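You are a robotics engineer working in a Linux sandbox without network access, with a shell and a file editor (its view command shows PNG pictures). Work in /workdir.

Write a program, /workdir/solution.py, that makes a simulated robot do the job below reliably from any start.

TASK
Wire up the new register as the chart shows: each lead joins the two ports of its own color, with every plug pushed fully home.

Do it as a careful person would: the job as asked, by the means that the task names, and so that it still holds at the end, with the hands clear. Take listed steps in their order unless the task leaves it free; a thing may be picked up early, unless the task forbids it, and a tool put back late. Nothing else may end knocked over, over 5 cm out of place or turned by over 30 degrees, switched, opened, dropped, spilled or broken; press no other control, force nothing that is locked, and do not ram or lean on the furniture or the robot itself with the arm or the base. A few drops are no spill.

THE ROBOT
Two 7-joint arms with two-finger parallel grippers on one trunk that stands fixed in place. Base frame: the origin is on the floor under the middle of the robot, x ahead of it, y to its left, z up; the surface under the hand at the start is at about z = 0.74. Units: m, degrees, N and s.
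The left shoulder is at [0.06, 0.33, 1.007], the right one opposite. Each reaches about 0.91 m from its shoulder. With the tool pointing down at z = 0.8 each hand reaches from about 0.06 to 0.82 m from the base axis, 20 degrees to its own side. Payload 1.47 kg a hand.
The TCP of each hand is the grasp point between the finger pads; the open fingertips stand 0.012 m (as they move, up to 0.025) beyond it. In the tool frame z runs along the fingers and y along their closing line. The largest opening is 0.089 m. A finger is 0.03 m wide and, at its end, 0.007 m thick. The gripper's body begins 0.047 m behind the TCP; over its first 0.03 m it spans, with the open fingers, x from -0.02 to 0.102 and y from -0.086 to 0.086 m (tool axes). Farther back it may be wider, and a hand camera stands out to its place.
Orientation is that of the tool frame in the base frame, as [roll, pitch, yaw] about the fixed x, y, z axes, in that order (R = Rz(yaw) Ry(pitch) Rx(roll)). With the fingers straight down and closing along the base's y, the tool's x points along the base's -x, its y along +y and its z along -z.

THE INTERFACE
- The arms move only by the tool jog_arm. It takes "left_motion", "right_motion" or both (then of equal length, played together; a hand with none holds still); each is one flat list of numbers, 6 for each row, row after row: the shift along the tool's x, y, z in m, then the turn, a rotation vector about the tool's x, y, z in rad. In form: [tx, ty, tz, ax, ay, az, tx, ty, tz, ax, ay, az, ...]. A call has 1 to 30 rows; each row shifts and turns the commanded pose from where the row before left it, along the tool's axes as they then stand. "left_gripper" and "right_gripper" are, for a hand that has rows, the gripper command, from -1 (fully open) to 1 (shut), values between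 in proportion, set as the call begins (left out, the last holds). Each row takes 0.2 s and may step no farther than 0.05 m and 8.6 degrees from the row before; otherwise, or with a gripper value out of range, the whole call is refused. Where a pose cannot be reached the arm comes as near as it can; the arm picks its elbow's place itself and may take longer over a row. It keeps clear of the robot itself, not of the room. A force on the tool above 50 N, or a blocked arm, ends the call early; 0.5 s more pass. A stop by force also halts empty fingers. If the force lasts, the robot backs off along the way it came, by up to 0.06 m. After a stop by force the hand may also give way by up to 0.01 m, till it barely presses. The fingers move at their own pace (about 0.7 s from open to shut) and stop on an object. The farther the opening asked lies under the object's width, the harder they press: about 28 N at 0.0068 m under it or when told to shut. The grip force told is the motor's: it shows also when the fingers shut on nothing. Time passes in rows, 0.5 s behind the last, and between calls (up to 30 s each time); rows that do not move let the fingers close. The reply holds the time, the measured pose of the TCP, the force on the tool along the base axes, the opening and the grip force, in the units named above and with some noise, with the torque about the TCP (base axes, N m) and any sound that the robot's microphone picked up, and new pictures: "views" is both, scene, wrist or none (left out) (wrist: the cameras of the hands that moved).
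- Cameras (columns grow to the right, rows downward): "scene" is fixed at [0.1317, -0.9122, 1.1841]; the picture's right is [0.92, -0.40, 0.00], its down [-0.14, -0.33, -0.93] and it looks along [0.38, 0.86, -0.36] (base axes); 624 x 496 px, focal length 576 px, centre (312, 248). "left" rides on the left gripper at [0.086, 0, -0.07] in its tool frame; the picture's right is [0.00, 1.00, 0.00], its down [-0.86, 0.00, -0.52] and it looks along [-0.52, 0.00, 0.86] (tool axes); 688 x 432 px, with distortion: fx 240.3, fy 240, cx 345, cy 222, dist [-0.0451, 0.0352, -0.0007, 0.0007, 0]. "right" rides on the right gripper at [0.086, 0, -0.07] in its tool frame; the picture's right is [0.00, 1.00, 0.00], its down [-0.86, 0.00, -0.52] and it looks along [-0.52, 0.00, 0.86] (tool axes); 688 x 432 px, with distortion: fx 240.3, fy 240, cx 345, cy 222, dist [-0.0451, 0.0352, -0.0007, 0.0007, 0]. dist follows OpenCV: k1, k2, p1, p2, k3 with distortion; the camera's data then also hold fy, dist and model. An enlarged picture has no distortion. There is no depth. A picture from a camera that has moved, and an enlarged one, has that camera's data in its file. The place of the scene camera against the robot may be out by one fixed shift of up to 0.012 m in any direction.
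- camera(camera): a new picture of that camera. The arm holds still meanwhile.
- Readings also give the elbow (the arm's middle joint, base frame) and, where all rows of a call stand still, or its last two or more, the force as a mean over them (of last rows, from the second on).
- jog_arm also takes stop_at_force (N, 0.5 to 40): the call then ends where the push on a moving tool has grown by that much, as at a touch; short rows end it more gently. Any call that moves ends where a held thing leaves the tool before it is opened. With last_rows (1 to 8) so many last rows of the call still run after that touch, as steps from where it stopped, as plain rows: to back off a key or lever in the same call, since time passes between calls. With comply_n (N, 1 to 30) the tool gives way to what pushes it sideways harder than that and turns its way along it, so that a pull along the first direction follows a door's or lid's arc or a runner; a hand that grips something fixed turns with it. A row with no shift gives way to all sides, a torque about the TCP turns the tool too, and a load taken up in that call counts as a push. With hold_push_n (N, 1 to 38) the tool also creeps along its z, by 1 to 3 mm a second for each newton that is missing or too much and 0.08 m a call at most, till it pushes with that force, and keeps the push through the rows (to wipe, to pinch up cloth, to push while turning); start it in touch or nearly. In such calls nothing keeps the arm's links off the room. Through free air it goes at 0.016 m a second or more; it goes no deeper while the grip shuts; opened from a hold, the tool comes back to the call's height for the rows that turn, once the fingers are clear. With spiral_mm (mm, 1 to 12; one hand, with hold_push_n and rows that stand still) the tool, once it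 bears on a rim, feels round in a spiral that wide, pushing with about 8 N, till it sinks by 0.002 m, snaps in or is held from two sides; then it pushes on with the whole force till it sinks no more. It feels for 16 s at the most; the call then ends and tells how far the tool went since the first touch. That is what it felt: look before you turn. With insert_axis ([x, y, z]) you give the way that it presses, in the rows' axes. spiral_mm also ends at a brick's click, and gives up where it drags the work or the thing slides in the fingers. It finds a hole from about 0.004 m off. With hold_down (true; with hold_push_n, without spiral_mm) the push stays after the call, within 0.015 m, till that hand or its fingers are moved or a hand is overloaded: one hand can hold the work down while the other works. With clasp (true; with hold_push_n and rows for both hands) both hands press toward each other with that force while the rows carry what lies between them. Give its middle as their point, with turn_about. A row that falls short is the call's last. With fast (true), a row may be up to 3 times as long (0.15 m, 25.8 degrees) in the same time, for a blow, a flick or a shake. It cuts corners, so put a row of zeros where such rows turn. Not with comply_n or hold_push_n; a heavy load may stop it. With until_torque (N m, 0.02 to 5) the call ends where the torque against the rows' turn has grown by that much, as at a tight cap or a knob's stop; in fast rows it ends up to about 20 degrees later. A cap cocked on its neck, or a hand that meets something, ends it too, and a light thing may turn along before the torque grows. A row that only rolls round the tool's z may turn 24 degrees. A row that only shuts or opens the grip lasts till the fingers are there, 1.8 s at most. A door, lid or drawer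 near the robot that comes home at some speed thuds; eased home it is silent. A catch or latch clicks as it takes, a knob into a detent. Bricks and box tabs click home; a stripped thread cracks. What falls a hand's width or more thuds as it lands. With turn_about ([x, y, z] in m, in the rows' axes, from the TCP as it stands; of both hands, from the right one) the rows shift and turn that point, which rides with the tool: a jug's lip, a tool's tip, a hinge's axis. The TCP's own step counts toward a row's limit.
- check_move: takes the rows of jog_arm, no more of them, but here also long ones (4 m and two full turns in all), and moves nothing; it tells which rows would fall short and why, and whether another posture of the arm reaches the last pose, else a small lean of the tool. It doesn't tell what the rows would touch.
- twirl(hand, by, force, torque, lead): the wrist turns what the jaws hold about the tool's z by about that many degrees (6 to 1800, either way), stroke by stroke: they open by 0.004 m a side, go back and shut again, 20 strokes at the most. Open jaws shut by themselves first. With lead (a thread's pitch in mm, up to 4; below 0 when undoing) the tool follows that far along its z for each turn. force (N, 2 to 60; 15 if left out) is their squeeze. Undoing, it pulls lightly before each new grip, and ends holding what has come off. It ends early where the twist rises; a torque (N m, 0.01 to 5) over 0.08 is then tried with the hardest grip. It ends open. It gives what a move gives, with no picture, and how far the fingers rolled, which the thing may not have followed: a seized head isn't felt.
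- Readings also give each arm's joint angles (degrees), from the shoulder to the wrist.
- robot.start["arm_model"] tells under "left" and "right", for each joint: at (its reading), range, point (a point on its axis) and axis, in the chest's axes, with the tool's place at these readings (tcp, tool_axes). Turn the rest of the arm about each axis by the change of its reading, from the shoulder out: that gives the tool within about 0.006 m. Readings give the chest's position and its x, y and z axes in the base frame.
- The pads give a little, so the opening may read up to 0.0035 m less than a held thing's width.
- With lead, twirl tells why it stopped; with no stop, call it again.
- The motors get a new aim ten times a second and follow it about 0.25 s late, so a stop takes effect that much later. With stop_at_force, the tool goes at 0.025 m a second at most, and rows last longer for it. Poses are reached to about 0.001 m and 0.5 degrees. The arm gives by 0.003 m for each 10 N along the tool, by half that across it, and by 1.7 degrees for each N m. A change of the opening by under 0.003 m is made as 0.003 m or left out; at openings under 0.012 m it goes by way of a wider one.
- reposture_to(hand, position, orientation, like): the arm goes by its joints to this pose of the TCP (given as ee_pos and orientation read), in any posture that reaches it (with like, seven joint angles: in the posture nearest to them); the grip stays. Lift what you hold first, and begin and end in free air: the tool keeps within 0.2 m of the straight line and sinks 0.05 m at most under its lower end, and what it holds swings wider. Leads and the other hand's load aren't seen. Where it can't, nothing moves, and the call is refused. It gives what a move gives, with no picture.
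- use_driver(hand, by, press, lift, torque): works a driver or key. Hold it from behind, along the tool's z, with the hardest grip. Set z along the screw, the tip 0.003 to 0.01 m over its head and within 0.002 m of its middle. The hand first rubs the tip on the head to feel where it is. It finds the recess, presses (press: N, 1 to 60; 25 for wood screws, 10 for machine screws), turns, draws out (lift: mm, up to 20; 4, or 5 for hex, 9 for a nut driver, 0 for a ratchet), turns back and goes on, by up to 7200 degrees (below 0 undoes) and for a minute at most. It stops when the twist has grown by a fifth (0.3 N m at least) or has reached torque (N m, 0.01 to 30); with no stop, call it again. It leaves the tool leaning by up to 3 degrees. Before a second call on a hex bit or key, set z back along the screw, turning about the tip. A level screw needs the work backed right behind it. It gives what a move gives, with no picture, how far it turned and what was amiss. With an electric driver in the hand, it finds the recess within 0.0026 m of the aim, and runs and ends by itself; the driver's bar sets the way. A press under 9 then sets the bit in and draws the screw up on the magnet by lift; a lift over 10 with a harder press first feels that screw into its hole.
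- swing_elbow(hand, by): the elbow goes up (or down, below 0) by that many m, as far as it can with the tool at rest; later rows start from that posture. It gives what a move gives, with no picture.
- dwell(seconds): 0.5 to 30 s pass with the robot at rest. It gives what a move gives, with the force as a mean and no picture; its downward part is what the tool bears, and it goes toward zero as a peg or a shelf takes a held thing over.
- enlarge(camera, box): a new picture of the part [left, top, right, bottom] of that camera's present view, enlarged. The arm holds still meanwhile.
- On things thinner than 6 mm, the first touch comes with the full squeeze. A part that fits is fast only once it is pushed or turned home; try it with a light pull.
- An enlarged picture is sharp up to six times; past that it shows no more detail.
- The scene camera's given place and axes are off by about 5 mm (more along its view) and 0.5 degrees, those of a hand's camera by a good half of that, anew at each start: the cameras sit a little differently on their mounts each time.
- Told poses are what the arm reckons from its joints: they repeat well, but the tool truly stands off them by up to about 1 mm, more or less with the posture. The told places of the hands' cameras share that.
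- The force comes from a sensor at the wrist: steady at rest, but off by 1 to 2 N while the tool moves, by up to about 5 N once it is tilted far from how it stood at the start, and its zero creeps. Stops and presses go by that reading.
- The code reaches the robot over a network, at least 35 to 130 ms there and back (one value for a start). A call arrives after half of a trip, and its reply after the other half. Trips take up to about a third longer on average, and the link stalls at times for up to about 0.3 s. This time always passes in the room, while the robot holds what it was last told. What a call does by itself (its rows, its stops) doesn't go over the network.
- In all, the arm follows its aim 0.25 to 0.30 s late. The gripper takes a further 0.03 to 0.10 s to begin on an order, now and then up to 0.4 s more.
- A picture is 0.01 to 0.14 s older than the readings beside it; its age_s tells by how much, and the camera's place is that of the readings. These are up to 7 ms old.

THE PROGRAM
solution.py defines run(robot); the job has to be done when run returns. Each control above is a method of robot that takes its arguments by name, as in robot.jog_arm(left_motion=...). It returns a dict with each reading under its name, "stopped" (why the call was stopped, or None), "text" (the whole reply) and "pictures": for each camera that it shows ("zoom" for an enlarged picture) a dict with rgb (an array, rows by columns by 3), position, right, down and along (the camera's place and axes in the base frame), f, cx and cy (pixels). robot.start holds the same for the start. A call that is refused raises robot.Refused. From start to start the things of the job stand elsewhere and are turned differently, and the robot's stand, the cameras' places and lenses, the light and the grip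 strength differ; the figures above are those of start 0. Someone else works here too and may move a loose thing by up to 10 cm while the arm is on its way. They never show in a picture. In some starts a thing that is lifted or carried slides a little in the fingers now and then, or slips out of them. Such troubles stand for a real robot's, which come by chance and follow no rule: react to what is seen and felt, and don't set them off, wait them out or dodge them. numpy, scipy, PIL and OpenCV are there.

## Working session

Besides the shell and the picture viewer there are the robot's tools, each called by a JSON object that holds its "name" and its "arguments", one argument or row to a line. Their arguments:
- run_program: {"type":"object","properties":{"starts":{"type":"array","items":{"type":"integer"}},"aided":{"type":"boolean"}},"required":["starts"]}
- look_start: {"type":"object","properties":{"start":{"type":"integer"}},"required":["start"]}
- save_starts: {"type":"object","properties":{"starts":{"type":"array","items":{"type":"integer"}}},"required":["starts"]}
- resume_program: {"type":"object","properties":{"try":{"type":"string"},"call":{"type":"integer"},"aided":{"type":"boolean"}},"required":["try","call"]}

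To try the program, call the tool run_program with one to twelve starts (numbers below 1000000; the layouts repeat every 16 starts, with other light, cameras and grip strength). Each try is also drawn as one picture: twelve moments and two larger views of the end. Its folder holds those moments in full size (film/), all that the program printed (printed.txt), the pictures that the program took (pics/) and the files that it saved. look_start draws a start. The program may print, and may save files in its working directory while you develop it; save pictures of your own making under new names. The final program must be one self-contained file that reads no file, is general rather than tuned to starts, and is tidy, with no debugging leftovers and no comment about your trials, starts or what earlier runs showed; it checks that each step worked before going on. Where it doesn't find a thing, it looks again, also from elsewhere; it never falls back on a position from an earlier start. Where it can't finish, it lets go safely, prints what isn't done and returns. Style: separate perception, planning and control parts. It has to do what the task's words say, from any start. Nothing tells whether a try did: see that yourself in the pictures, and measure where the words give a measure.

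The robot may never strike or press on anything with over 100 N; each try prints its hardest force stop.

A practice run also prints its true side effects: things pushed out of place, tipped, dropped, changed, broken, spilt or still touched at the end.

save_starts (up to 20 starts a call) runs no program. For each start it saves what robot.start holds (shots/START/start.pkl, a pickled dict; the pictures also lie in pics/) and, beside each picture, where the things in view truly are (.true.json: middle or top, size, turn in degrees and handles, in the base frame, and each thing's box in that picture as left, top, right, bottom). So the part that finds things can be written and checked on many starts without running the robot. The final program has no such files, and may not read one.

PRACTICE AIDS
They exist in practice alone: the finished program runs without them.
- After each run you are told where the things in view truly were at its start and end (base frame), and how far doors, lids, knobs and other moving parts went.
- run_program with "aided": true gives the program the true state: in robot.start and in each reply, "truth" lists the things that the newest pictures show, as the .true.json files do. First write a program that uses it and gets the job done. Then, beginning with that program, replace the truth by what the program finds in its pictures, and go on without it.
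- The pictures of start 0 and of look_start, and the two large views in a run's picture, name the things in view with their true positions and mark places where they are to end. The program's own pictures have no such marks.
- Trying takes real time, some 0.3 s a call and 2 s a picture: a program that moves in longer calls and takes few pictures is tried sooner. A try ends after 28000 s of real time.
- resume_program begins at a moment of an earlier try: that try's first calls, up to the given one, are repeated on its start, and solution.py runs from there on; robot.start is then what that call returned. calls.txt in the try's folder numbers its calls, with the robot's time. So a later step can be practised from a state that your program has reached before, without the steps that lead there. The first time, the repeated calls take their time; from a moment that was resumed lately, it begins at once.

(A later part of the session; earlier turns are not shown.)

```bash
cd /workdir; cat src/00_head.py
```

```text
"""Wires up the register: each lead is plugged into the two ports of its own colour.

The hand cameras are first calibrated on the robot's own fingertips and the row of ports is
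surveyed. Then, plug by plug: look at the table, choose a plug, a port and a hand, pick the plug
up from above, line it up with the port in one enlarged picture and push it in till it snaps.
A plug that is covered, out of reach or badly turned is first moved to a better place.

Frames: a plug's x runs toward its tip, from the middle of its body; a port's x runs into the
device, from the middle of the hole; z is up in both. Units are m, degrees and N.
"""

import functools
import heapq
import itertools
from collections import Counter
from dataclasses import dataclass, field, replace

import cv2
import numpy as np
from scipy import ndimage
from scipy.spatial.transform import Rotation

# ----------------------------------------------------------------------------
# The things of the job and the hand
# ----------------------------------------------------------------------------


@dataclass(frozen=True)
class Shape:
    """A kind of plug: its body's section, its metal tip's length and the rim of its port."""
    width: float
    height: float
    tip: float
    rim: tuple
    is_round: bool = False


FLAT = Shape(0.018, 0.011, 0.009, (0.0146, 0.0071))
SQUARE = Shape(0.017, 0.014, 0.013, (0.0142, 0.0104))
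BARREL = Shape(0.013, 0.013, 0.0095, (0.0066, 0.0066), is_round=True)
SHAPES = {"red": FLAT, "green": FLAT, "blue": FLAT, "orange": SQUARE, "yellow": SQUARE, "white": BARREL}
HUES = {"red": (-20, 12), "orange": (12, 35), "yellow": (35, 70), "green": (95, 175), "blue": (195, 255)}

HALF_BODY = 0.016           # half the length of a plug's body
BODY_ROUNDING = 0.002
COLLAR = 0.010              # the strain relief behind the body
CABLE = 0.004               # diameter
LEAD_LENGTH = 0.47
LEG_LENGTH = 0.24           # of a folded lead, from its bend to its plugs
PATCH = (0.034, 0.026)      # the coloured field round a port

TABLE_Z = 0.74
PORT_Z = TABLE_Z + 0.0357
TABLE_DEPTH = 0.31          # from the devices' fronts to the table's edge
TABLE_HALF_LENGTH = 0.65
DEVICE_STEPS = ((0.0, 0.106), (0.032, 0.17), (0.12, 0.35))  # how far back the devices get how high

SIDES = ("left", "right")
OUTWARD = {"left": 1, "right": -1}
FULL_OPENING = 0.089
FINGER_END = 0.025          # beyond the TCP, with the fingers nearly shut
FINGER_HALF_WIDTH = 0.015
FINGER_THICKNESS = 0.008
SHOULDERS = {side: np.array([0.06, 0.33 * OUTWARD[side], 1.007]) for side in SIDES}
CAMERA_PLACE = np.array([0.086, 0.0, -0.07])
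X, Y, Z = np.eye(3)

# ----------------------------------------------------------------------------
# Geometry
# ----------------------------------------------------------------------------


def unit(vector):
    return np.asarray(vector, float) / np.linalg.norm(vector)


def turn(axis, degrees):
    return Rotation.from_euler(axis, degrees, degrees=True).as_matrix()


def wrap(degrees):
    return (degrees + 180) % 360 - 180


def azimuth(vector):
    return np.degrees(np.arctan2(vector[..., 1], vector[..., 0]))


def ramp(values, low, high):
    return np.clip((values - low) / (high - low), 0, 1)


def grid(xs, ys, z=0.0):
    """The points of a grid, shaped (len(xs), len(ys), 3)."""
    x, y = np.meshgrid(xs, ys, indexing="ij")
    return np.stack([x, y, np.full(x.shape, float(z))], -1)


@dataclass
class Pose:
    p: np.ndarray
    R: np.ndarray = field(default_factory=lambda: np.eye(3))

    def apply(self, points):
        return np.asarray(points, float) @ self.R.T + self.p

    def local(self, points):
        return (np.asarray(points, float) - self.p) @ self.R

    def __matmul__(self, other):
        return Pose(self.apply(other.p), self.R @ other.R)

    def inverse(self):
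        return Pose(-self.p @ self.R, self.R.T)

    def moved(self, shift):
        return Pose(self.p + shift, self.R)

    def ahead(self, distance):
        return self.moved(distance * self.R[:, 0])

    def at_height(self, z):
        return self.moved((z - self.p[2]) * Z)

    def turn_to(self, other):
        """The rotation vector, in this pose's axes, that leads to the other's orientation."""
        return Rotation.from_matrix(self.R.T @ other.R).as_rotvec()

    def gap_to(self, other):
        """Distance and angle to another pose."""
        return np.linalg.norm(other.p - self.p), np.degrees(np.linalg.norm(self.turn_to(other)))

    def turned(self, degrees, pivot=None):
        """This pose, turned about the vertical through itself or through a pivot."""
        R = turn("z", degrees)
        return Pose(self.p if pivot is None else pivot + R @ (self.p - pivot), R @ self.R)

    def toward(self, other, share):
        """The pose this share of the way to another."""
        return Pose(self.p + share * (other.p - self.p), self.R @ Rotation.from_rotvec(share * self.turn_to(other)).as_matrix())

    @property
    def yaw(self):
        return azimuth(self.R[:, 0])


def subdivide(path, step, angle):
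    """The path with poses put in between, none farther from the last than this step and angle."""
    poses = [path[0]]
    for start, end in zip(path, path[1:]):
        distance, degrees = start.gap_to(end)
        count = int(max(1, np.ceil(distance / step), np.ceil(degrees / angle)))
        poses += [start.toward(end, number / count) for number in range(1, count + 1)]
    return poses


@dataclass(eq=False)
class Port:
    colour: str
    pose: Pose
    filled: bool = False

    @property
    def seat(self):
        """The pose of a plug that is fully home."""
        return self.pose.ahead(-HALF_BODY)


@dataclass(eq=False)
class Plug:
    """A plug that lies on the table. `cable` follows its cable from the collar on, as far as it shows.

    Of a hidden plug only the cable shows, and its pose is a guess.
    """
    colour: str
    pose: Pose
    on_side: bool = False
    table: "TableMap" = None
    cable: np.ndarray = None
    is_hidden: bool = False

    @property
    def section(self):
        """Width and height as it lies."""
        shape = SHAPES[self.colour]
        return (shape.height, shape.width) if self.on_side else (shape.width, shape.height)


class Setback(Exception):
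    """A step did not work; the plug is laid down and the table is looked at anew."""


class LiesOnItsSide(Setback):
    """The plug has to be rolled over before it can go into its port."""
```

```bash
cd /workdir; cat src/40_plan.py
```

```text
# ----------------------------------------------------------------------------
# Planning: poses and paths of the hand
# ----------------------------------------------------------------------------

DOWN = np.diag([-1.0, 1.0, -1.0])   # fingers down, the camera behind them
HOVER = 0.065                       # the height of the last look and of carrying
LANE = 0.10                         # this far from the devices the hand can turn freely
HIGH_CARRY = 0.22                   # a lead's second plug goes this high, so that its loop sweeps nothing
FIRST_TOW = np.array([-0.20, -0.03, 0.28])  # the far end of a tow: before, beyond and above the port
SECOND_TOW = np.array([-0.32, 0.03, 0.28])
STAND_OFF = 0.038                   # how far before its seat a plug is lined up
DRAW = 0.05                         # how far a plug is pulled out by its cable before it is lifted
GRIP_SETBACK = 0.005                # the fingers' middle behind that of the body
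SPARE_OPENING = 0.010


def camera_pose(place, heading, tilt):
    """The tool's pose that puts its camera at this place. A tilt above zero lets it look farther ahead."""
    R = turn("z", heading) @ turn("y", -tilt) @ DOWN
    return Pose(np.asarray(place) - R @ CAMERA_PLACE, R)


def overview_pose(row, side, shift=(0.0, 0.0)):
    """The pose from which a hand sees its half of the table, with its wrist in the middle of its range."""
    place = row.apply([shift[0] - 0.135, OUTWARD[side] * (0.27 + shift[1]), 0.36])
    return camera_pose(place, row.yaw + 180, -16)


def parking_pose(side):
    return Pose(SHOULDERS[side] + (0.26, 0.17 * OUTWARD[side], 0), turn("z", 180) @ DOWN)


def hand_points(opening):
    """The hand's outermost points, in the tool's frame; the first four are the fingers' ends."""
    finger, knuckle = opening / 2 + FINGER_THICKNESS, 0.054 + 0.36 * opening
    corners = [(0.015, finger, FINGER_END), (-0.015, finger, FINGER_END), (0.02, knuckle, -0.045),
               (-0.02, knuckle, -0.045), (-0.02, knuckle, -0.075), (0.02, knuckle, -0.075), (-0.038, 0.04, -0.077),
               (-0.053, 0.03, -0.083), (-0.053, 0.03, -0.12), (0.11, 0.03, -0.06), (0.11, 0.03, -0.11)]
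    return np.array([(x, sign * y, z) for x, y, z in corners for sign in (1, -1)])


def is_clear(row, tool, opening):
    """Whether the hand keeps off the devices and their feet."""
    depth, _, height = row.local(tool.apply(hand_points(opening))).T
    in_device = [(depth > back - 0.005) & (height < top + 0.003) for back, top in DEVICE_STEPS]
    return not np.any(in_device) and np.all(depth[:4] < -0.014)


def is_over_table(row, place):
    x, y, _ = row.local(place)
    return x > -TABLE_DEPTH - 0.005 and abs(y) < TABLE_HALF_LENGTH - 0.01


def resting_on_table(tool, opening, rise):
    """This pose, raised or lowered till the hand's lowest point is so far over the table."""
    return tool.moved((TABLE_Z + rise - tool.apply(hand_points(opening))[:, 2].min()) * Z)


def in_lane(row, tool, distance=LANE):
    """This pose, drawn back from the devices to at least that distance."""
    return tool.moved(-max(row.local(tool.p)[0] + distance, 0) * row.R[:, 0])


def swing(start, end, degrees, pivot=None):
    """Poses from start to end that turn the way round that is nearest to so many degrees.

    They lie on a straight line or, with a pivot that they pass on the inside of the turn, on an arc about it.
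    """
    degrees += wrap(end.yaw - start.yaw - degrees)
    shares = np.linspace(0, 1, 6)[1:]
    places = start.p + shares[:, None] * (end.p - start.p)
    if pivot is not None:
        first, last = (complex(*(pose.p - pivot)[:2]) for pose in (start, end))
        arc = np.angle(last / first)
        if arc * degrees > 0:
            spokes = (abs(first) + shares * (abs(last) - abs(first))) * np.exp(1j * (np.angle(first) + shares * arc))
            places[:, :2] = pivot[:2] + np.c_[spokes.real, spokes.imag]
    return [Pose(place, end.turned((share - 1) * degrees).R) for place, share in zip(places, shares)]


@dataclass
class Grip:
    """Where and how the hand takes a plug or, if `piece` holds some of its points, a cable."""
    spot: Pose                  # its x runs along the plug or the cable, toward the tip
    width: float
    piece: np.ndarray = None
    way: float = 0.0            # along the cable, from the plug's collar
    tilt: float = 0.0           # the hand leans back by this much
    lean: float = 0.0           # and to its right by this much
    is_reversed: bool = False   # the camera is on the tip's side
    rise: float = 0.0005        # of the fingers' ends over the table
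    spare: float = SPARE_OPENING
    entry: float = 0.0          # the fingers come down so far ahead, and push crossing cables off as they slide in
    cost: float = 0.0

    @property
    def is_on_cable(self):
        return self.piece is not None

    @property
    def opening(self):
        return self.width + self.spare

    @property
    def tool(self):
        R = self.spot.R @ turn("x", self.lean) @ turn("z", 180 * self.is_reversed) @ turn("y", -self.tilt) @ DOWN
        return resting_on_table(Pose(self.spot.p - (FINGER_END - 0.004) * R[:, 2], R), self.opening, self.rise)

    @property
    def slide(self):
        return self.entry * self.spot.R[:, 0]

    def is_near(self, other):
        return self.is_on_cable == other.is_on_cable and np.linalg.norm(self.spot.p - other.spot.p) < 0.012


@dataclass
class PlugMove:
    """A plug's way from `start` to a better place on the table. The other jobs are variations of it."""
    plug: Plug
    grip: Grip
    start: Pose
    target: Pose
    carrying_turn: float
    side: str = None
    reaching_turn: float = 0.0  # of the hand, from the overview to the grip
    cost: float = 0.0
    pivot: np.ndarray = None    # the lead's bend, which stays put if the plug goes round it
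    rise: float = 0.0           # of the way, over the usual height of carrying

    @property
    def gripped(self):
        """The plug's pose once the fingers are shut: if they lean, they tip it onto an edge."""
        lean = turn("x", self.grip.lean)
        return self.start @ Pose(abs(lean[2, 1]) * self.grip.width / 2 * Z, lean)

    @property
    def held(self):
        """What is carried, in the tool's frame."""
        return self.grip.tool.inverse() @ self.gripped

    def approach_path(self, row, start):
        """From high over the table to the hover over the grip."""
        hover = self.grip.tool.moved(HOVER * Z)
        return swing(start, in_lane(row, hover.moved(0.04 * Z), 0.14), self.reaching_turn) + [hover]

    def lifting_path(self, start):
        """From the grip to the height of carrying. A plug that is covered is first drawn free."""
        if self.grip.entry:
            drawn = start.moved(0.012 * Z + self.grip.slide + 0.025 * unit(self.grip.slide))
            return [start.moved(0.003 * Z), drawn, drawn.at_height(start.p[2] + HOVER)]
        if not self.grip.is_on_cable:
            return [start.moved(HOVER * Z)]
        drawn = start.moved(0.01 * Z - DRAW * self.grip.spot.R[:, 0])
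        return [start.moved(0.008 * Z), drawn, drawn.moved(0.02 * Z)]

    def carrying_path(self, row, lifted, end):
        """Over the other leads and down."""
        above = end.at_height(max(lifted.p[2], end.p[2]))
        first, last = in_lane(row, lifted), in_lane(row, above)
        across = [first, *(in_lane(row, pose) for pose in swing(first, last, self.carrying_turn, self.pivot))]
        return [*(pose.moved(self.rise * Z) for pose in across), last, above, end]

    def end_pose(self, held):
        return resting_on_table(self.target @ held.inverse(), self.grip.opening, max(self.grip.rise, 0) / 4 + 0.002)

    def farthest_pose(self, end):
        return end

    def key_poses(self):
        """The poses that ask most of the arm, each with the turn that is made from the grip on."""
        return [(self.grip.tool, 0), (self.end_pose(self.held), self.carrying_turn)]

    def whole_path(self, row, start):
        """The whole way, with some turn to spare at the grip and at the target."""
        tool, end = self.grip.tool, self.end_pose(self.held)
        lifting, spare = self.lifting_path(tool), 4 * np.sign(self.reaching_turn + np.array([0, self.carrying_turn]))
        return [*self.approach_path(row, start), tool.turned(spare[0]), *lifting,
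                *self.carrying_path(row, lifting[-1], end), self.farthest_pose(end).turned(spare[1])]


@dataclass
class Insertion(PlugMove):
    """A plug's way into its port."""
    port: Port = None

    def end_pose(self, held):
        return self.target.ahead(-STAND_OFF) @ held.inverse()

    def farthest_pose(self, end):
        return end.moved((STAND_OFF + 0.015) * self.target.R[:, 0])


@dataclass
class Tow(Insertion):
    """The way of a stray lead's first plug: up and past its port, to draw the lead out from under the others."""

    reach: np.ndarray = None

    def far_end(self, end):
        """The pose at which the hand turns back, and its turn against the pose at the port."""
        onward = -np.sign(self.port.pose.local(self.start.p)[1])
        return Pose(self.port.pose.apply(self.reach * (1, onward, 1)), end.turned(60 * onward).R), 60 * onward

    def carrying_path(self, row, lifted, end):
        far, turned = self.far_end(end)
        first, above = in_lane(row, lifted), end.at_height(lifted.p[2])
        out, back = swing(first, far, self.carrying_turn + turned), swing(far, in_lane(row, above), -turned)
        return [first, *out, *back, above, end]

    def key_poses(self):
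        far, turned = self.far_end(self.end_pose(self.held))
        return [(far, self.carrying_turn + turned), *super().key_poses()]


@dataclass
class Haul(PlugMove):
    """The way of a cable whose plug hangs over the table's edge: up and in, far enough to bring the plug onto the table."""

    def lifting_path(self, start):
        return [start.moved(0.008 * Z), start.moved(0.04 * Z)]

    def carrying_path(self, row, lifted, end):
        return [end.moved(HIGH_CARRY * Z), end]


def stretch(side, tool):
    """How near a pose is to the end of the arm's reach; from 1 on it is beyond it."""
    return max(0, (np.linalg.norm(tool.p - 0.25 * tool.R[:, 2] - SHOULDERS[side]) - 0.60) / 0.15)


def strain(side, tool, turned):
    """The same, for the arm's reach and the wrist's range, if the hand has turned so far from the overview."""
    wrist = abs(azimuth(tool.p - 0.25 * tool.R[:, 2] - SHOULDERS[side]) - 12 * OUTWARD[side] - turned)
    return max(stretch(side, tool), (wrist - 165) / 75)


def with_hands(row, job):
    """A job as either hand could do it, the easiest way first, but for what is plainly out of reach."""
    poses, jobs = job.key_poses(), []
    nearest = wrap(job.grip.tool.yaw - row.yaw)
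    for side, reaching in itertools.product(SIDES, (nearest, nearest - np.copysign(360, nearest))):
        effort = max(strain(side, pose, reaching + turned) for pose, turned in poses)
        if effort < 1:
            cost = effort + 10 * max(effort - 0.7, 0) + abs(reaching) / 1000
            jobs.append(replace(job, side=side, reaching_turn=reaching, cost=cost))
    if jobs and is_clear(row, poses[-1][0], job.grip.opening):
        yield from sorted(jobs, key=lambda job: job.cost)


# ----------------------------------------------------------------------------
# Planning: grips
# ----------------------------------------------------------------------------

ROLL = 52               # a plug that is laid down at this lean falls off its side
LEAN = 13
ENTRIES = (0, *np.arange(0.02, 0.085, 0.01), *-np.arange(0.02, 0.065, 0.01))
BLOCKED = 7.0           # a grip that costs this much for what lies in its way is not tried


def finger_area(grip, z, first=0.0, last=0.0):
    """Points at a height over the table that the open fingers cover on their way between two places ahead of the grip."""
    along = np.arange(min(first, last) - FINGER_HALF_WIDTH, max(first, last) + FINGER_HALF_WIDTH + 0.004, 0.002)
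    beside = np.arange(grip.width / 2 + 0.002, grip.opening / 2 + FINGER_THICKNESS, 0.0015)
    return grip.spot.at_height(TABLE_Z).apply(grid(along, np.r_[beside, -beside], z))


def obstruction(plug, grip):
    """The cost of what lies where the fingers come down, across what they are to grip, and between the two."""
    table, landing = plug.table, grip.spot.at_height(TABLE_Z).moved(grip.slide)
    foreign, clutter = (table.others[plug.colour], table.clutter) if grip.is_on_cable else surroundings(plug)
    along, span = np.arange(-FINGER_HALF_WIDTH, FINGER_HALF_WIDTH + 0.004, 0.002), grip.opening / 2 + FINGER_THICKNESS
    between = grid(along, np.linspace(-0.4, 0.4, 5) * grip.width, CABLE if grip.is_on_cable else plug.section[1])
    cost = 6 * table.share(clutter, finger_area(grip, CABLE / 2, grip.entry, grip.entry))
    cost += 25 * table.share(foreign, landing.apply(between))
    cost += 25 * table.overhung(landing.apply(grid(along, np.linspace(-span, span, 21))), plug.colour)
    if not grip.entry:
        return cost + (not grip.is_on_cable and may_scoop(plug))
    cost += 6 * table.share(clutter, finger_area(grip, 3 * CABLE, grip.entry, grip.entry))
    cost += 40 * table.share(np.minimum(clutter, table.bodies), finger_area(grip, 2 * CABLE, grip.entry))
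    cost += BLOCKED * table.is_at_seated_plug(finger_area(grip, 0, grip.entry))
    return cost + 0.3 + 7 * abs(grip.entry) + 0.2 * (grip.entry < 0) + 0.3 * is_hemmed_in(plug, grip)


def may_scoop(plug):
    """Whether another lead may pass over a plug's front end, and be lifted with it."""
    nose = np.arange(HALF_BODY - 0.006, HALF_BODY + SHAPES[plug.colour].tip + 0.003, 0.002)
    above = np.array([grid(nose, np.linspace(-0.014, 0.014, 5), z) for z in np.linspace(0.008, PORT_Z - TABLE_Z, 5)])
    return plug.table.share(surroundings(plug)[0], plug.pose.at_height(TABLE_Z).apply(above)) > 0.025


def is_hemmed_in(plug, grip):
    """Whether a cable shows where the fingers end up."""
    return plug.table.share(surroundings(plug)[1], finger_area(grip, CABLE / 2)) > 0.04


def best_entry(row, plug, grip):
    """The grip with its easiest entry, and the cost of what lies in the way of that."""
    entries = [replace(grip, entry=entry) for entry in ((0,) if grip.is_on_cable else ENTRIES)]
    costs = [obstruction(plug, entry) if has_room(row, entry) else BLOCKED for entry in entries]
    return entries[np.argmin(costs)], min(costs)


def has_room(row, grip):
    shifts = [slide + rise * Z for slide in (0, grip.slide) for rise in (0, 0.03, HOVER)]
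    return all(is_clear(row, grip.tool.moved(shift), grip.opening) for shift in shifts)


def leaning_grips(row, plug, grips):
    """The grips; those for which the devices leave the hand no room lean away from them."""
    away = LEAN * np.sign(plug.pose.R[:, 1] @ row.R[:, 0])
    return [grip if grip.is_on_cable or has_room(row.ahead(-0.003), grip) else replace(grip, lean=away, cost=grip.cost + 0.5)
            for grip in grips]


def body_grip(plug, **style):
    return Grip(plug.pose.ahead(-GRIP_SETBACK), SHAPES[plug.colour].width, **style)


def cable_grips(cable, index, cost):
    """The two grips at a point of a cable, wide enough for its bend there."""
    bend = (sag(cable, index, 2) + sag(cable, index, 3)) / 2
    grip = Grip(cable_pose(cable, index).moved(bend / 2), CABLE + 0.003 + np.linalg.norm(bend),
                cable[max(index - 6, 0):index + 7], index * CABLE_STEP, rise=-0.0015, cost=cost)
    return [grip, replace(grip, is_reversed=True)]


def inserting_grips(plug):
    return [] if plug.is_hidden or plug.on_side else [body_grip(plug, tilt=5), body_grip(plug, tilt=13, cost=0.4)]


def rolling_grips(plug):
    return [body_grip(plug, is_reversed=is_reversed, rise=0.008) for is_reversed in (False, True)]


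def moving_grips(plug):
    grips = [] if plug.is_hidden else [body_grip(plug), body_grip(plug, is_reversed=True, cost=0.2)]
    for index in (4, 6, 8, 11, 14, 18, 22, 27, 32):
        if index + 3 < len(plug.cable):
            grips += cable_grips(plug.cable, index, 0.2 + 0.04 * index)
    return grips


def usable(row, plug, grips):
    """Those of the grips that the hand has room for, with the cost of what lies in their way."""
    for grip in leaning_grips(row, plug, grips):
        grip, cost = best_entry(row, plug, grip)
        if cost < BLOCKED and is_over_table(row, grip.spot.p):
            yield replace(grip, cost=grip.cost + cost)


# ----------------------------------------------------------------------------
# Planning: places
# ----------------------------------------------------------------------------

def mate_of(thing, things):
    return next((other for other in things if other.colour == thing.colour and other is not thing), None)


def of_colour(things, colour):
    return [thing for thing in things if thing.colour == colour]


def port_side(port, ports):
    """1 for the left one of a colour's two ports, -1 for the right one."""
    return 1 if port.pose.p[1] > mate_of(port, ports).pose.p[1] else -1


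def end_side(plug, plugs):
    """1 if the plug is the left end of its lead's loop, looking the way that it points, else -1."""
    def leftness(end, other):
        headings = np.unwrap(azimuth(np.diff(end.cable, axis=0)), period=360)
        bend = np.clip((headings[-1] - headings[0]) / 150, -1, 1) if len(headings) else 0
        return bend - (np.clip(end.pose.local(other.pose.p)[1] / 0.03, -1, 1) if other else 0)

    mate = mate_of(plug, plugs)
    return 1 if leftness(plug, mate) > (leftness(mate, plug) if mate else 0) else -1


def outwardness(row, port):
    return abs(row.local(port.pose.p)[1])


def lies_astray(row, plug, ports):
    """Whether a lead lies on the other half of the table than its ports."""
    home = np.mean([row.local(port.pose.p)[1] for port in of_colour(ports, plug.colour)])
    return np.sign(home) * row.local(bend_of(plug))[1] < -0.1


def overhang(row, place):
    """How far a place lies beyond the table's edge, or nearly so."""
    return max(0, -row.local(place)[0] - TABLE_DEPTH + 0.03)


def turn_into(port, ports, pose):
    """The turn that lines a plug up with its port and leaves the lead in a plain loop."""
    bias = 45 * port_side(port, ports)
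    return -(wrap(pose.yaw - port.pose.yaw - bias) + bias)


def insertion(plug, grip, port, ports, kind=Insertion):
    """A lead's first plug goes low round the bend, and its second one as high as the cable lets it."""
    job = kind(plug, grip, plug.pose, port.seat, turn_into(port, ports, plug.pose), port=port)
    anchor = mate_of(port, ports)
    if not anchor.filled:
        return replace(job, pivot=bend_of(plug) if len(plug.cable) > 30 else None)
    span = max(np.linalg.norm(place - anchor.pose.p) for place in (plug.pose.p, port.pose.ahead(-LANE).p))
    height = np.sqrt(max((0.8 * LEAD_LENGTH) ** 2 - span ** 2, 0))
    return replace(job, rise=np.clip(height, HOVER, HIGH_CARRY) - HOVER)


def cable_course(plug, port, ports):
    """Points along the line on which a lead will roughly lie once this plug is in its port."""
    anchor = mate_of(port, ports)
    corners = [port.pose.p, port.pose.ahead(-0.07).p, bend_of(plug)]
    if anchor.filled:
        half_span = np.linalg.norm(port.pose.p - anchor.pose.p) / 2
        reach = 0.04 + np.sqrt(max((LEAD_LENGTH / 2 - 0.015) ** 2 - half_span ** 2, 0))
        corners[2:] = [port.pose.toward(anchor.pose, 0.5).ahead(-reach).p, anchor.pose.ahead(-0.07).p]
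    return np.vstack([np.linspace(start, end, 20) for start, end in zip(corners, corners[1:])])


def crowding(place, course):
    """From 1 for a plug right under a cable's course to 0 for one well off it."""
    return np.exp(-(np.linalg.norm((course - place)[:, :2], axis=1).min() / 0.035) ** 2)


def has_slack(job, anchor):
    """Whether a lead, which may have a plug in this port, is long enough for a move."""
    if not anchor.filled or not job.grip.is_on_cable:
        return True
    collar, grip = anchor.seat.ahead(-HALF_BODY - COLLAR).p, job.grip
    length = LEAD_LENGTH - 0.05 - grip.way
    ends = grip.spot.ahead(-DRAW), job.target @ job.start.inverse() @ grip.spot
    return all(np.linalg.norm(end.p - collar) < max(length, np.linalg.norm(grip.spot.p - collar)) for end in ends)


def clutter_at(tables, colour, pose):
    """How much of the room for a plug at this pose, and for the fingers round it, other leads take up."""
    table = nearest_table(tables, pose.p)
    around = grid(np.arange(-0.04, 0.036, 0.004), np.arange(-0.028, 0.0281, 0.004), CABLE)
    return table.at(table.others[colour], Pose(pose.at_height(TABLE_Z).p, turn("z", pose.yaw)).apply(around)).mean()


def shift_to_free_place(row, tables, colour, pose):
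    """The level shift that takes a held plug to a near place where it can be laid down."""
    _, y, z = row.local(pose.p)
    places = row.apply(grid(np.arange(-0.22, -0.089, 0.02), y + np.arange(-0.08, 0.081, 0.02), z)).reshape(-1, 3)
    return min(places - pose.p, key=lambda shift: 12 * clutter_at(tables, colour, pose.moved(shift)) + 4 * np.linalg.norm(shift))


def resting_places(row, plug, port, ports, tables, step):
    """Free places about a step from a plug, from which a hand could plug it in: (that job, the turn to get there)."""
    anchor, whole_turn = mate_of(port, ports), turn_into(port, ports, plug.pose)
    _, across, height = row.local(plug.pose.p)
    places, bend = [], bend_of(plug)
    for x, y in itertools.product(np.arange(-0.24, -0.089, 0.025), across + np.arange(-0.21, 0.211, 0.03)):
        spot = row.apply([x, y, height])
        distance = np.linalg.norm(spot - plug.pose.p)
        if abs(y) > TABLE_HALF_LENGTH - 0.07 or anchor.filled and np.linalg.norm(spot - anchor.pose.p) > 0.8 * LEAD_LENGTH:
            continue
        for turned in np.array([0, 0.4, 0.7, 1]) * whole_turn:
            pose = Pose(spot, plug.pose.turned(turned).R)
            if distance > 0.03 or abs(turned) > 30 or plug.on_side:
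                cost = 12 * clutter_at(tables, plug.colour, pose) + 5 * abs(distance - step) + abs(turned) / 300 + 5 * max(0, x + 0.125)
                if not anchor.filled:
                    cost += 15 * max(0, overhang(row, pose.apply(plug.pose.local(bend))) - overhang(row, bend))
                places.append((cost, pose, turned))
    ranked = []
    for cost, pose, turned in sorted(places, key=lambda place: place[0]):
        moved = replace(plug, pose=pose, cable=plug.cable[:0])
        for job in itertools.islice(with_hands(row, insertion(moved, body_grip(moved, tilt=5), port, ports)), 1):
            ranked.append((cost + job.cost, job, turned))
        if len(ranked) == 60:
            break
    return [(job, turned) for _, job, turned in sorted(ranked, key=lambda entry: entry[0])]


# ----------------------------------------------------------------------------
# Planning: what to do next
# ----------------------------------------------------------------------------

class Planner:
    """Chooses jobs, and remembers what went wrong. `is_possible` tells whether an arm can follow a job's path.

    Jobs are offered as options (cost, jobs), to which each job adds its own cost. The cheapest possible one is done.
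    """

    MOVING_COST = 1.3

    def __init__(self, row, ports, is_possible):
        self.row, self.ports, self.is_possible = row, ports, is_possible
        self.failed, self.on_their_sides = [], []
        self.strays = {}  # for each stray lead's colour, how far to the side of the robot it first lay
        self.detours, self.rolls = Counter(), Counter()

    def note(self, job, setback):
        colour = job.plug.colour
        if setback:
            self.failed.append(job)
        if isinstance(setback, LiesOnItsSide):
            self.on_their_sides.append(job.plug)
        elif job.plug.on_side:
            self.rolls[colour] += 1
        elif setback or not isinstance(job, Insertion):
            self.detours[colour] += 1

    def is_begun(self, colour):
        return any(port.filled for port in of_colour(self.ports, colour))

    def needs_towing(self, colour):
        return colour in self.strays and not self.is_begun(colour)

    def port_for(self, plug):
        """The outer one of a lead's ports comes first, so that the middle of the table stays open."""
        free = [port for port in of_colour(self.ports, plug.colour) if not port.filled]
        return max(free, key=lambda port: outwardness(self.row, port))

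    def grips(self, plug, grips):
        """The usable grips. Each costs more for every time that it has failed."""
        return [replace(grip, cost=grip.cost + 1.2 * sum(old.grip.is_near(grip) for old in self.failed))
                for grip in usable(self.row, plug, grips)]

    def inserting_options(self, plug, port):
        reach = SECOND_TOW if any(map(self.is_begun, self.strays)) else FIRST_TOW
        kind = functools.partial(Tow, reach=reach) if self.needs_towing(plug.colour) else Insertion
        for grip in self.grips(plug, inserting_grips(plug)):
            for job in with_hands(self.row, insertion(plug, grip, port, self.ports, kind)):
                failures = sum(getattr(old, "port", None) is port and old.side == job.side for old in self.failed)
                yield grip.cost + 0.2 * failures, [job]

    def moving_options(self, plug, port, tables):
        @functools.cache
        def places():
            step = 0.03 * min(self.detours[plug.colour] + self.rolls[plug.colour], 4)
            ranked = resting_places(self.row, plug, port, self.ports, tables, step)[:12]
            return list(itertools.islice((place for place in ranked if self.is_possible(place[0])), 3))

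        def jobs(grip):
            roll = ROLL * port_side(port, self.ports) * (-1) ** self.rolls[plug.colour] if plug.on_side else 0
            for number, (following, turned) in enumerate(places()):
                target = following.start @ Pose(np.zeros(3), turn("x", roll))
                for job in with_hands(self.row, PlugMove(plug, grip, plug.pose, target, turned)):
                    if has_slack(job, mate_of(port, self.ports)):
                        yield replace(job, cost=0.3 * job.cost + 0.2 * number)

        for grip in self.grips(plug, rolling_grips(plug) if plug.on_side else moving_grips(plug)):
            yield self.MOVING_COST + grip.cost, jobs(grip)

    def hauling_options(self, plug, port):
        for grip in self.grips(plug, moving_grips(plug)):
            _, y, height = self.row.local(grip.spot.p)
            toward = self.row.local(mate_of(port, self.ports).pose.p)[1] - y
            for share in (0.5, 0.2, 0.8):
                target = Pose(self.row.apply([-0.13, y + share * toward, height]), grip.spot.R)
                yield grip.cost, with_hands(self.row, Haul(plug, grip, grip.spot, target, 0))

    def order_cost(self, plug, port, plugs):
        """What speaks against taking this plug next.

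        A lead with one plug in cannot slide off the table, so first plugs go first. Stray leads come next, the one
        farther from the robot first, while the way along the devices is still open. The second plugs follow, from the
        back to the front.
        """
        cost = 0.4 * self.detours[plug.colour]
        if not self.is_begun(plug.colour):
            cost += 1.5 * (end_side(plug, plugs) != port_side(port, self.ports))
        if plug.colour in self.strays:
            return cost + (14 - 4 * (self.strays[plug.colour] == max(self.strays.values())) if self.needs_towing(plug.colour) else 6)
        course, depth = cable_course(plug, port, self.ports), -self.row.local(plug.pose.p)[0]
        cost += 2 * sum(crowding(other.pose.p, course) for other in plugs
                        if other.colour != plug.colour and other.colour not in self.strays)
        cost += min(100 * covered_length(plug), 1)
        return cost + (20 + 8 * depth if self.is_begun(plug.colour) else -3 * depth)

    def options(self, plug, plugs, tables):
        plug.on_side = any(old.colour == plug.colour and np.linalg.norm(old.pose.p - plug.pose.p) < 0.012
                           for old in self.on_their_sides)
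        port = self.port_for(plug)
        if plug.is_hidden and not is_over_table(self.row, plug.pose.ahead(0.03).p):
            options = self.hauling_options(plug, port)
        else:
            options = [*self.moving_options(plug, port, tables), *self.inserting_options(plug, port)]
        order_cost = self.order_cost(plug, port, plugs)
        return [(order_cost + cost, jobs) for cost, jobs in options]

    def cheapest(self, options):
        """The cheapest job that is possible. Of those that are much alike, only a few are tried."""
        numbers, tried = itertools.count(), Counter()
        heap = sorted((cost, next(numbers), jobs) for cost, jobs in options)
        while heap:
            cost, _, entry = heapq.heappop(heap)
            if not isinstance(entry, PlugMove):
                for job in entry:
                    heapq.heappush(heap, (cost + job.cost, next(numbers), job))
                continue
            kind = entry.plug.colour, entry.side, entry.reaching_turn > 0, *np.round(entry.target.p / 0.05)
            tried[kind] += 1
            if tried[kind] <= 2 and self.is_possible(entry):
                return entry
        return None

    def choose(self, plugs, tables):
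        """The next job, or None."""
        for plug in plugs:
            if not self.is_begun(plug.colour) and lies_astray(self.row, plug, self.ports):
                self.strays.setdefault(plug.colour, abs(plug.pose.p[1]))
        return self.cheapest(option for plug in plugs for option in self.options(plug, plugs, tables))
```

```bash
cd /workdir; cat src/50_control.py
```

```text
# ----------------------------------------------------------------------------
# Control: the arms
# ----------------------------------------------------------------------------

def rows_along(path):
    return [np.r_[start.local(end.p), start.turn_to(end)] for start, end in zip(path, path[1:])]


def motions(rows):
    """The arguments for these rows of each hand, filled up to one length."""
    count = max(map(len, rows.values()))
    return {f"{side}_motion": np.vstack([*own, np.zeros((count - len(own), 6))]).ravel().tolist()
            for side, own in rows.items()}


class Arms:
    """Both arms, with the latest readings."""

    def __init__(self, robot):
        self.robot, self.readings = robot, robot.start
        self.arm = {side: Arm(self, side) for side in SIDES}

    def jog(self, rows, opening=None, **options):
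        """Plays rows, given by side. Returns whether they all ran."""
        grippers = {f"{side}_gripper": max(1 - 2 * gap / FULL_OPENING, -1) for side, gap in (opening or {}).items()}
        for first in range(0, max(map(len, rows.values())), 30):
            part = {side: own[first:first + 30] for side, own in rows.items()}
            self.readings = self.robot.jog_arm(**motions(part), **grippers, **options)
            if self.readings["stopped"]:
                return False
        return True

    def follow(self, paths, opening=None, pace=1.0, **options):
        rows = {side: rows_along(subdivide([self.arm[side].pose, *path], 0.046 * pace, 8.2 * pace))
                for side, path in paths.items()}
        return self.jog(rows, opening, **options)

    def can_follow(self, paths):
        rows = {side: rows_along([self.arm[side].pose, *path]) for side, path in paths.items()}
        try:
            return "fall short" not in self.robot.check_move(**motions(rows))["text"]
        except self.robot.Refused:
            return False


class Arm:
    """One arm, with its gripper and its camera."""

    def __init__(self, arms, side):
        self.arms, self.side = arms, side
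        self.lens, self.lens_pose = View(arms.readings["pictures"][side]), self.pose
        self.mount, self.gains = np.zeros(4), np.ones(3)
        self.wrist_sense = np.sign(arms.readings["arm_model"][side]["axis"][-1][2])
        self.easy_posture = None

    def read(self, name):
        return np.array(self.arms.readings[f"{self.side}_{name}"], float)

    @property
    def pose(self):
        return Pose(self.read("ee_pos"), turn("xyz", self.read("orientation")))

    @property
    def force(self):
        return self.read("wrist_force")

    @property
    def width(self):
        return float(self.read("gripper_width"))

    @property
    def heard_snap(self):
        return "snap" in self.arms.readings.get("heard", "")

    @property
    def unwinding(self):
        """The turn about the vertical that brings the wrist to the middle of its range."""
        return -self.wrist_sense * self.read("joint angles")[-1]

    def follow(self, path, opening=None, **options):
        return self.arms.follow({self.side: path}, None if opening is None else {self.side: opening}, **options)

    def feel_along(self, path, force):
        """Follows a path till a force of this size stops the hand and stays. Returns whether it got to the end."""
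        rest, width = self.force, self.width
        poses = subdivide([self.pose, *path], 0.045, 8)[1:]
        for _ in range(4):
            if self.follow(poses, stop_at_force=force):
                return True
            gaps = [np.dot(self.pose.gap_to(pose), (1, 0.002)) for pose in poses]
            if np.linalg.norm(self.force - rest) > 0.5 * force or self.width < width - 0.002 or gaps[-1] < 0.0025:
                break
            poses = poses[min(np.argmin(gaps) + 1, len(poses) - 1):]
        return False

    def nudge(self, shift, rotation=np.zeros(3), **options):
        """Moves the arm's aim by one small step, given in the base's axes."""
        R = self.pose.R
        return self.arms.jog({self.side: [np.r_[shift @ R, rotation @ R]]}, **options)

    def set_opening(self, opening):
        self.arms.jog({self.side: [np.zeros(6)] * 2}, {self.side: opening})

    def view(self, picture):
        return View(picture, self.mount, self.gains)

    def picture(self):
        return self.arms.robot.camera(camera=self.side)["pictures"][self.side]

    def enlarged(self, points):
        """An enlarged picture that takes in these points."""
        pixels = self.lens.project(self.lens_pose.apply(self.pose.local(points.reshape(-1, 3))))
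        pixels = np.clip(pixels, 0, self.lens.rgb.shape[1::-1])
        box = np.r_[np.floor(pixels.min(0)), np.ceil(pixels.max(0))].astype(int).tolist()
        return self.arms.robot.enlarge(camera=self.side, box=box)["pictures"]["zoom"]


# ----------------------------------------------------------------------------
# Control: looking
# ----------------------------------------------------------------------------

GOOD_FIT = 0.85
WIDE_OPEN = {side: FULL_OPENING for side in SIDES}
OVERVIEWS = ((0.0, 0.0), (-0.05, -0.10), (0.02, 0.12), (-0.09, 0.04))  # shifts of the cameras: ahead and outward


def calibrate(arms):
    """Finds each camera's colour cast and true mount from its open fingers, seen against the table."""
    round_the_fingertips = [(0.045, 0.07, 0.03), (0.045, -0.07, 0.03), (-0.025, 0.06, 0.0), (-0.025, -0.06, 0.0)]
    best_fit = dict.fromkeys(SIDES, 0.0)
    for x, y in ((0.30, 0.22), (0.24, 0.12), (0.26, 0.32), (0.22, 0.40)):
        arms.follow({side: [camera_pose((x, y * OUTWARD[side], TABLE_Z + 0.34), 0, -12)] for side in SIDES}, WIDE_OPEN)
        for side, arm in arms.arm.items():
            if best_fit[side] < GOOD_FIT:
                picture = arm.enlarged(arm.pose.apply(round_the_fingertips))
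                mount, fit = camera_mount(picture, arm.pose, arm.width)
                if fit > best_fit[side]:
                    best_fit[side], arm.mount, arm.gains = fit, mount, colour_gains(picture)
        if min(best_fit.values()) >= GOOD_FIT:
            return


def survey(arms):
    """Looks at the devices' fronts from more and more places till all ports are found. Returns them and their row."""
    views, found = [], None
    for x, left, right in ((0.30, 0.22, -0.32), (0.36, 0.05, -0.48), (0.36, 0.36, -0.14), (0.26, 0.14, -0.24)):
        places = {"left": (x, left, TABLE_Z + 0.31), "right": (x, right, TABLE_Z + 0.31)}
        arms.follow({side: [camera_pose(place, 0, 20)] for side, place in places.items()})
        views += [arm.view(arm.picture()) for arm in arms.arm.values()]
        found = find_ports(views)
        if found and len(found[0]) == 2 * len(SHAPES):
            break
    return found


def look_over_table(arms, row, ports, shift):
    """Brings both hands to their overviews, in their usual postures, and maps the table."""
    def path(arm):
        drawn_back = in_lane(row, arm.pose.at_height(max(arm.pose.p[2], TABLE_Z + 0.13)), 0.14)
        return [drawn_back, *swing(drawn_back, goals[arm.side], arm.unwinding)]

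    goals = {side: overview_pose(row, side, shift) for side in SIDES}
    if not arms.follow({side: path(arm) for side, arm in arms.arm.items()}, WIDE_OPEN):
        for arm in arms.arm.values():
            get_clear(arm, row)
        arms.follow({side: path(arm) for side, arm in arms.arm.items()}, WIDE_OPEN)
    for side, arm in arms.arm.items():
        joints = arm.read("joint angles")
        distance, degrees = arm.pose.gap_to(goals[side])
        if arm.easy_posture is None:
            arm.easy_posture = joints
        if distance > 0.02 or degrees > 8 or np.abs(joints - arm.easy_posture).max() > 30:
            orientation = Rotation.from_matrix(goals[side].R).as_euler("xyz", degrees=True)
            try:
                arms.readings = arms.robot.reposture_to(hand=side, position=goals[side].p.tolist(),
                                                        orientation=orientation.tolist(), like=arm.easy_posture.tolist())
            except arms.robot.Refused:
                arm.follow([goals[side]])
    return map_table([arm.view(arm.picture()) for arm in arms.arm.values()], row, ports)


def take_stock(arms, row, ports, overview):
    """Maps the table. A port whose plug shows neither in this overview nor in the next counts as empty again."""
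    tables = look_over_table(arms, row, ports, OVERVIEWS[overview])
    doubtful = [port for port in ports if port.filled and not holds_plug(tables, port)]
    if not doubtful:
        return tables
    tables = look_over_table(arms, row, ports, OVERVIEWS[(overview + 1) % len(OVERVIEWS)])
    for port in doubtful:
        port.filled = holds_plug(tables, port)
    return look_over_table(arms, row, ports, OVERVIEWS[overview])


def look_at_grip(arm, row, ports, job):
    """The job, with its plug and its grip as the hand that hovers over them sees them."""
    plug, grip = job.plug, job.grip
    table = TableMap(arm.view(arm.enlarged(grip.spot.apply(grid((-0.075, 0.10), (-0.05, 0.05))))), row, ports)
    if grip.is_on_cable:
        shift = piece_shift(table, plug.colour, grip.piece)
        if shift is not None:
            return replace(job, plug=replace(plug, table=table), start=job.start.moved(shift),
                           grip=replace(grip, spot=grip.spot.moved(shift), piece=grip.piece + shift))
    else:
        for seen in sorted(find_plugs([table], plug.colour, 2), key=lambda seen: seen.pose.gap_to(plug.pose)):
            if np.all(np.less(seen.pose.gap_to(plug.pose), (0.02, 25))):
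                return replace(job, plug=replace(seen, on_side=plug.on_side), start=seen.pose,
                               grip=replace(grip, spot=body_grip(seen).spot))
    raise Setback("it is no longer where it lay")


def home_in(arm, row, ports, job):
    """Looks and shifts till the hand is right over the grip, and checks that the fingers have room."""
    for _ in range(3):
        aim, job = job.grip.spot, look_at_grip(arm, row, ports, job)
        grip, in_the_way = best_entry(row.ahead(0.003), job.plug, job.grip)
        if abs(aim.local(grip.spot.p)[1]) > 0.007 and has_room(row, grip):
            arm.follow([grip.tool.moved(HOVER * Z)])
            continue
        if in_the_way > min(2 + 1.5 * grip.cost, BLOCKED - 1):
            break
        if not grip.is_on_cable and is_hemmed_in(job.plug, grip):
            grip.rise, grip.spare = max(grip.rise, CABLE + 0.0005), 0.005 if isinstance(job, Insertion) else grip.spare
        return replace(job, grip=grip)
    raise Setback("there is no room for the fingers")


def look_at_port(arm, port, held):
    """Measures the port and the plug that is held before it. Returns the plug's pose in the tool's frame, or None."""
    expected = arm.pose @ held
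    area = np.vstack([expected.apply(body_corners((0.024, 0.02), -0.005)), port.pose.apply([(0, 0, 0.02)])])
    view = arm.view(arm.enlarged(area))
    plug = measure_held_plug(view, port.colour, expected)
    port.pose = measure_port(view, port, SHAPES[port.colour].width) or port.pose
    return plug and arm.pose.inverse() @ plug


# ----------------------------------------------------------------------------
# Control: picking up, laying down and plugging in
# ----------------------------------------------------------------------------

TOUCH = 4.0             # ends a descent
SNAG = 6.0              # ends a carry
TUG = 12.0              # ends a tow
RIM_PUSH = 15.0         # a plug that has not begun to slide in by then stands on the rim
HARDEST_PUSH = 40.0
AIMS = 0.001 * np.array([(0, 1.2), (0, 3), (0, -1.5), (1.3, 1.2), (-1.3, 1.2), (0, -4)])  # across and up
GIVE = np.array([0.0004, 0.00025, 0.00025])  # of the arm, in m per N: along a push and across it


def other_side(side):
    return SIDES[1 - SIDES.index(side)]


def hover(arms, row, job):
    """Brings the hand over the grip, while the other hand makes way."""
    arm, idle = arms.arm[job.side], other_side(job.side)
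    path = job.approach_path(row, arm.pose)
    arms.follow({job.side: path, idle: [parking_pose(idle)]}, {job.side: job.grip.opening})
    if arm.pose.gap_to(path[-1])[0] > 0.01:
        raise Setback("the hand did not get over it")


def take_hold(arm, job):
    """Comes down, shuts the fingers and checks by their width what they hold. Returns its pose in the tool's frame."""
    grip, shape = job.grip, SHAPES[job.plug.colour]
    over_cables = replace(grip, rise=max(grip.rise, CABLE + 0.0005)).tool
    landing = over_cables.moved(grip.slide)
    arm.follow([landing.at_height(arm.pose.p[2]), landing.moved(0.035 * Z)], grip.opening)
    if grip.entry and not (arm.feel_along([landing], TOUCH) and arm.feel_along([over_cables], SNAG)):
        raise Setback("the fingers were held back")
    if not arm.feel_along([grip.tool], TOUCH) and not grip.is_on_cable:
        arm.nudge(0.0005 * Z)
    if arm.pose.p[2] - replace(grip, rise=0).tool.p[2] > (0.002 if grip.is_on_cable else max(grip.rise, CABLE) + 0.002):
        raise Setback("a finger came down on something")
    arm.set_opening(0)
    is_exact = isinstance(job, Insertion)
    if is_exact and not shape.is_round and abs(arm.width - shape.height) < 0.001:
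        raise LiesOnItsSide("the plug lies on its side")
    if grip.is_on_cable:
        is_held = 0.001 < arm.width < CABLE + 0.002
    else:
        is_held = abs(arm.width - shape.width) < 0.0006 if is_exact else arm.width > shape.height - 0.002
    if not is_held:
        raise Setback("the fingers did not get a clean hold")
    return Pose((arm.pose.inverse() @ job.gripped).p * (1, 0, 1), job.held.R) if is_exact else job.held


def carry(arm, row, job, held):
    width, start, end = arm.width, arm.pose, job.end_pose(held)
    if arm.feel_along(job.lifting_path(start), SNAG):
        arm.feel_along(job.carrying_path(row, arm.pose, end), TUG if isinstance(job, Tow) else SNAG)
    if arm.width < width - 0.002:
        raise Setback("it slipped out of the fingers")
    if arm.pose.gap_to(end)[0] > 0.01:
        raise Setback("it was held back on the way")


def lay_down(arm, shift):
    """Moves what the hand holds aside by this shift and lowers it to the table."""
    arm.feel_along([arm.pose.at_height(max(arm.pose.p[2], TABLE_Z + FINGER_END + HOVER)).moved(shift)], SNAG)
    arm.feel_along([resting_on_table(arm.pose, arm.width + SPARE_OPENING, 0.005)], TOUCH)


def let_go(arm):
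    """Opens the fingers, a little for a plug and more for a cable, and draws them straight off."""
    arm.set_opening(max(arm.width + SPARE_OPENING, 0.028 * (arm.width < 2 * CABLE)))
    arm.feel_along([arm.pose.moved(-0.035 * arm.pose.R[:, 2])], 2 * SNAG)


def get_clear(arm, row):
    """Rises till no cable can hang on a finger unfelt. One that does is given slack and stripped off on the table."""
    for _ in range(4):
        low, rest = in_lane(row, arm.pose), arm.force
        if arm.feel_along([low, low.at_height(TABLE_Z + 0.28)], TOUCH):
            return
        pull = unit((arm.force - rest) * (1, 1, 0) + 1e-6 * row.R[:, 0])
        low = resting_on_table(in_lane(row, low.moved(0.04 * pull)), arm.width, 0.002)
        arm.feel_along([low], 2 * SNAG)
        arm.set_opening(0.05 if arm.width < 0.04 else 0.015)


def tip_in_port(arm, port, held):
    """Where the held plug's tip is, in the port's frame, and the turn that would line the plug up."""
    plug = arm.pose @ held
    tip = port.pose.local(plug.ahead(HALF_BODY + SHAPES[port.colour].tip).p)
    return tip, plug.R @ plug.turn_to(port.pose)


def line_up(arm, port, held):
    """Brings the tip to just before the hole in ever shorter steps, each of which takes out the last one's miss."""
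    for gap in (0.007, 0.003):
        arm.follow([port.seat.ahead(-SHAPES[port.colour].tip - gap) @ held.inverse()], stop_at_force=TOUCH)


def push_home(arm, port, held):
    """Pushes step by step, giving way sideways. Returns whether the plug snapped in."""
    rest, touched = arm.force, None
    for _ in range(45):
        tip, rotation = tip_in_port(arm, port, held)
        force = (arm.force - rest) @ port.pose.R
        if touched is None and -force[0] > 2.5:
            touched = tip[0]
        if -force[0] > HARDEST_PUSH or -force[0] > RIM_PUSH and tip[0] < touched + 0.001:
            break
        if tip[0] - (touched or 0) > SHAPES[port.colour].tip + 0.005:
            break
        step = -0.7 * tip if touched is None else 0.00012 * force
        step[0] = 0.0015 if touched is None else 0.002
        arm.nudge(port.pose.R @ step, 0.5 * rotation)
        if arm.heard_snap:
            arm.nudge(0.002 * port.pose.R[:, 0])
            unload(arm, rest)
            return True
    unload(arm, rest)
    return False


def unload(arm, rest):
    """Takes the arm's aim back till the hand hardly presses."""
    for _ in range(4):
        force = arm.force - rest
        if np.linalg.norm(force) < 4:
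            return
        arm.nudge(GIVE * force)


def plug_in(arm, port, as_gripped):
    """Tries one aim after the other, as long as the plug lies straight in the fingers and stands out of them."""
    for across, up in AIMS:
        seen = look_at_port(arm, port, as_gripped)
        held, aim = seen or as_gripped, replace(port, pose=port.pose @ Pose(np.array([0, across, up])))
        if as_gripped.local(held.p)[0] < -1.5 * GRIP_SETBACK:
            break
        line_up(arm, aim, held)
        if push_home(arm, aim, held):
            port.filled = True
            return
        has_turned = tip_in_port(arm, aim, held)[0][0] > SHAPES[port.colour].tip + 0.001
        arm.follow([port.seat.ahead(-STAND_OFF) @ held.inverse()])
        if has_turned or not seen:
            break
    raise Setback("the plug did not go in")


def do_job(arms, row, ports, tables, job):
    arm = arms.arm[job.side]
    hover(arms, row, job)
    job = home_in(arm, row, ports, job)
    try:
        held = take_hold(arm, job)
    except (Setback, arms.robot.Refused):
        let_go(arm)
        raise
    try:
        carry(arm, row, job, held)
        if isinstance(job, Insertion):
            plug_in(arm, job.port, held)
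    except (Setback, arms.robot.Refused):
        if arm.width > 0.001:
            lay_down(arm, shift_to_free_place(row, tables, job.plug.colour, arm.pose @ held))
        let_go(arm)
        get_clear(arm, row)
        raise
    let_go(arm)
    if job.grip.is_on_cable:
        get_clear(arm, row)


# ----------------------------------------------------------------------------
# The whole job
# ----------------------------------------------------------------------------

MOST_ROUNDS = 45


def wire_up(arms, row, ports):
    """Plugs in lead after lead, till the pictures show a plug in every port or nothing more can be done."""
    def is_possible(job):
        idle = other_side(job.side)
        return arms.can_follow({job.side: job.whole_path(row, arms.arm[job.side].pose), idle: [parking_pose(idle)]})

    planner, fruitless = Planner(row, ports, is_possible), 0
    for _ in range(MOST_ROUNDS):
        tables = take_stock(arms, row, ports, fruitless)
        if all(port.filled for port in ports):
            return
        job = planner.choose(loose_plugs(tables, ports), tables)
        fruitless = 0 if job else fruitless + 1
        if fruitless == len(OVERVIEWS):
            return
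        if job:
            try:
                do_job(arms, row, ports, tables, job)
                planner.note(job, None)
            except (Setback, arms.robot.Refused) as setback:
                print(f"{job.plug.colour} lead: {setback}; looking again.")
                planner.note(job, setback)


def run(robot):
    arms = Arms(robot)
    calibrate(arms)
    ports, row = survey(arms) or ([], None)
    ports = [port for port in ports if mate_of(port, ports)]
    if ports:
        wire_up(arms, row, ports)
    undone = [colour for colour in SHAPES if sum(port.filled for port in ports if port.colour == colour) < 2]
    print(f"Not done: the {', '.join(undone)} lead(s)." if undone else "All leads are plugged in.")
```

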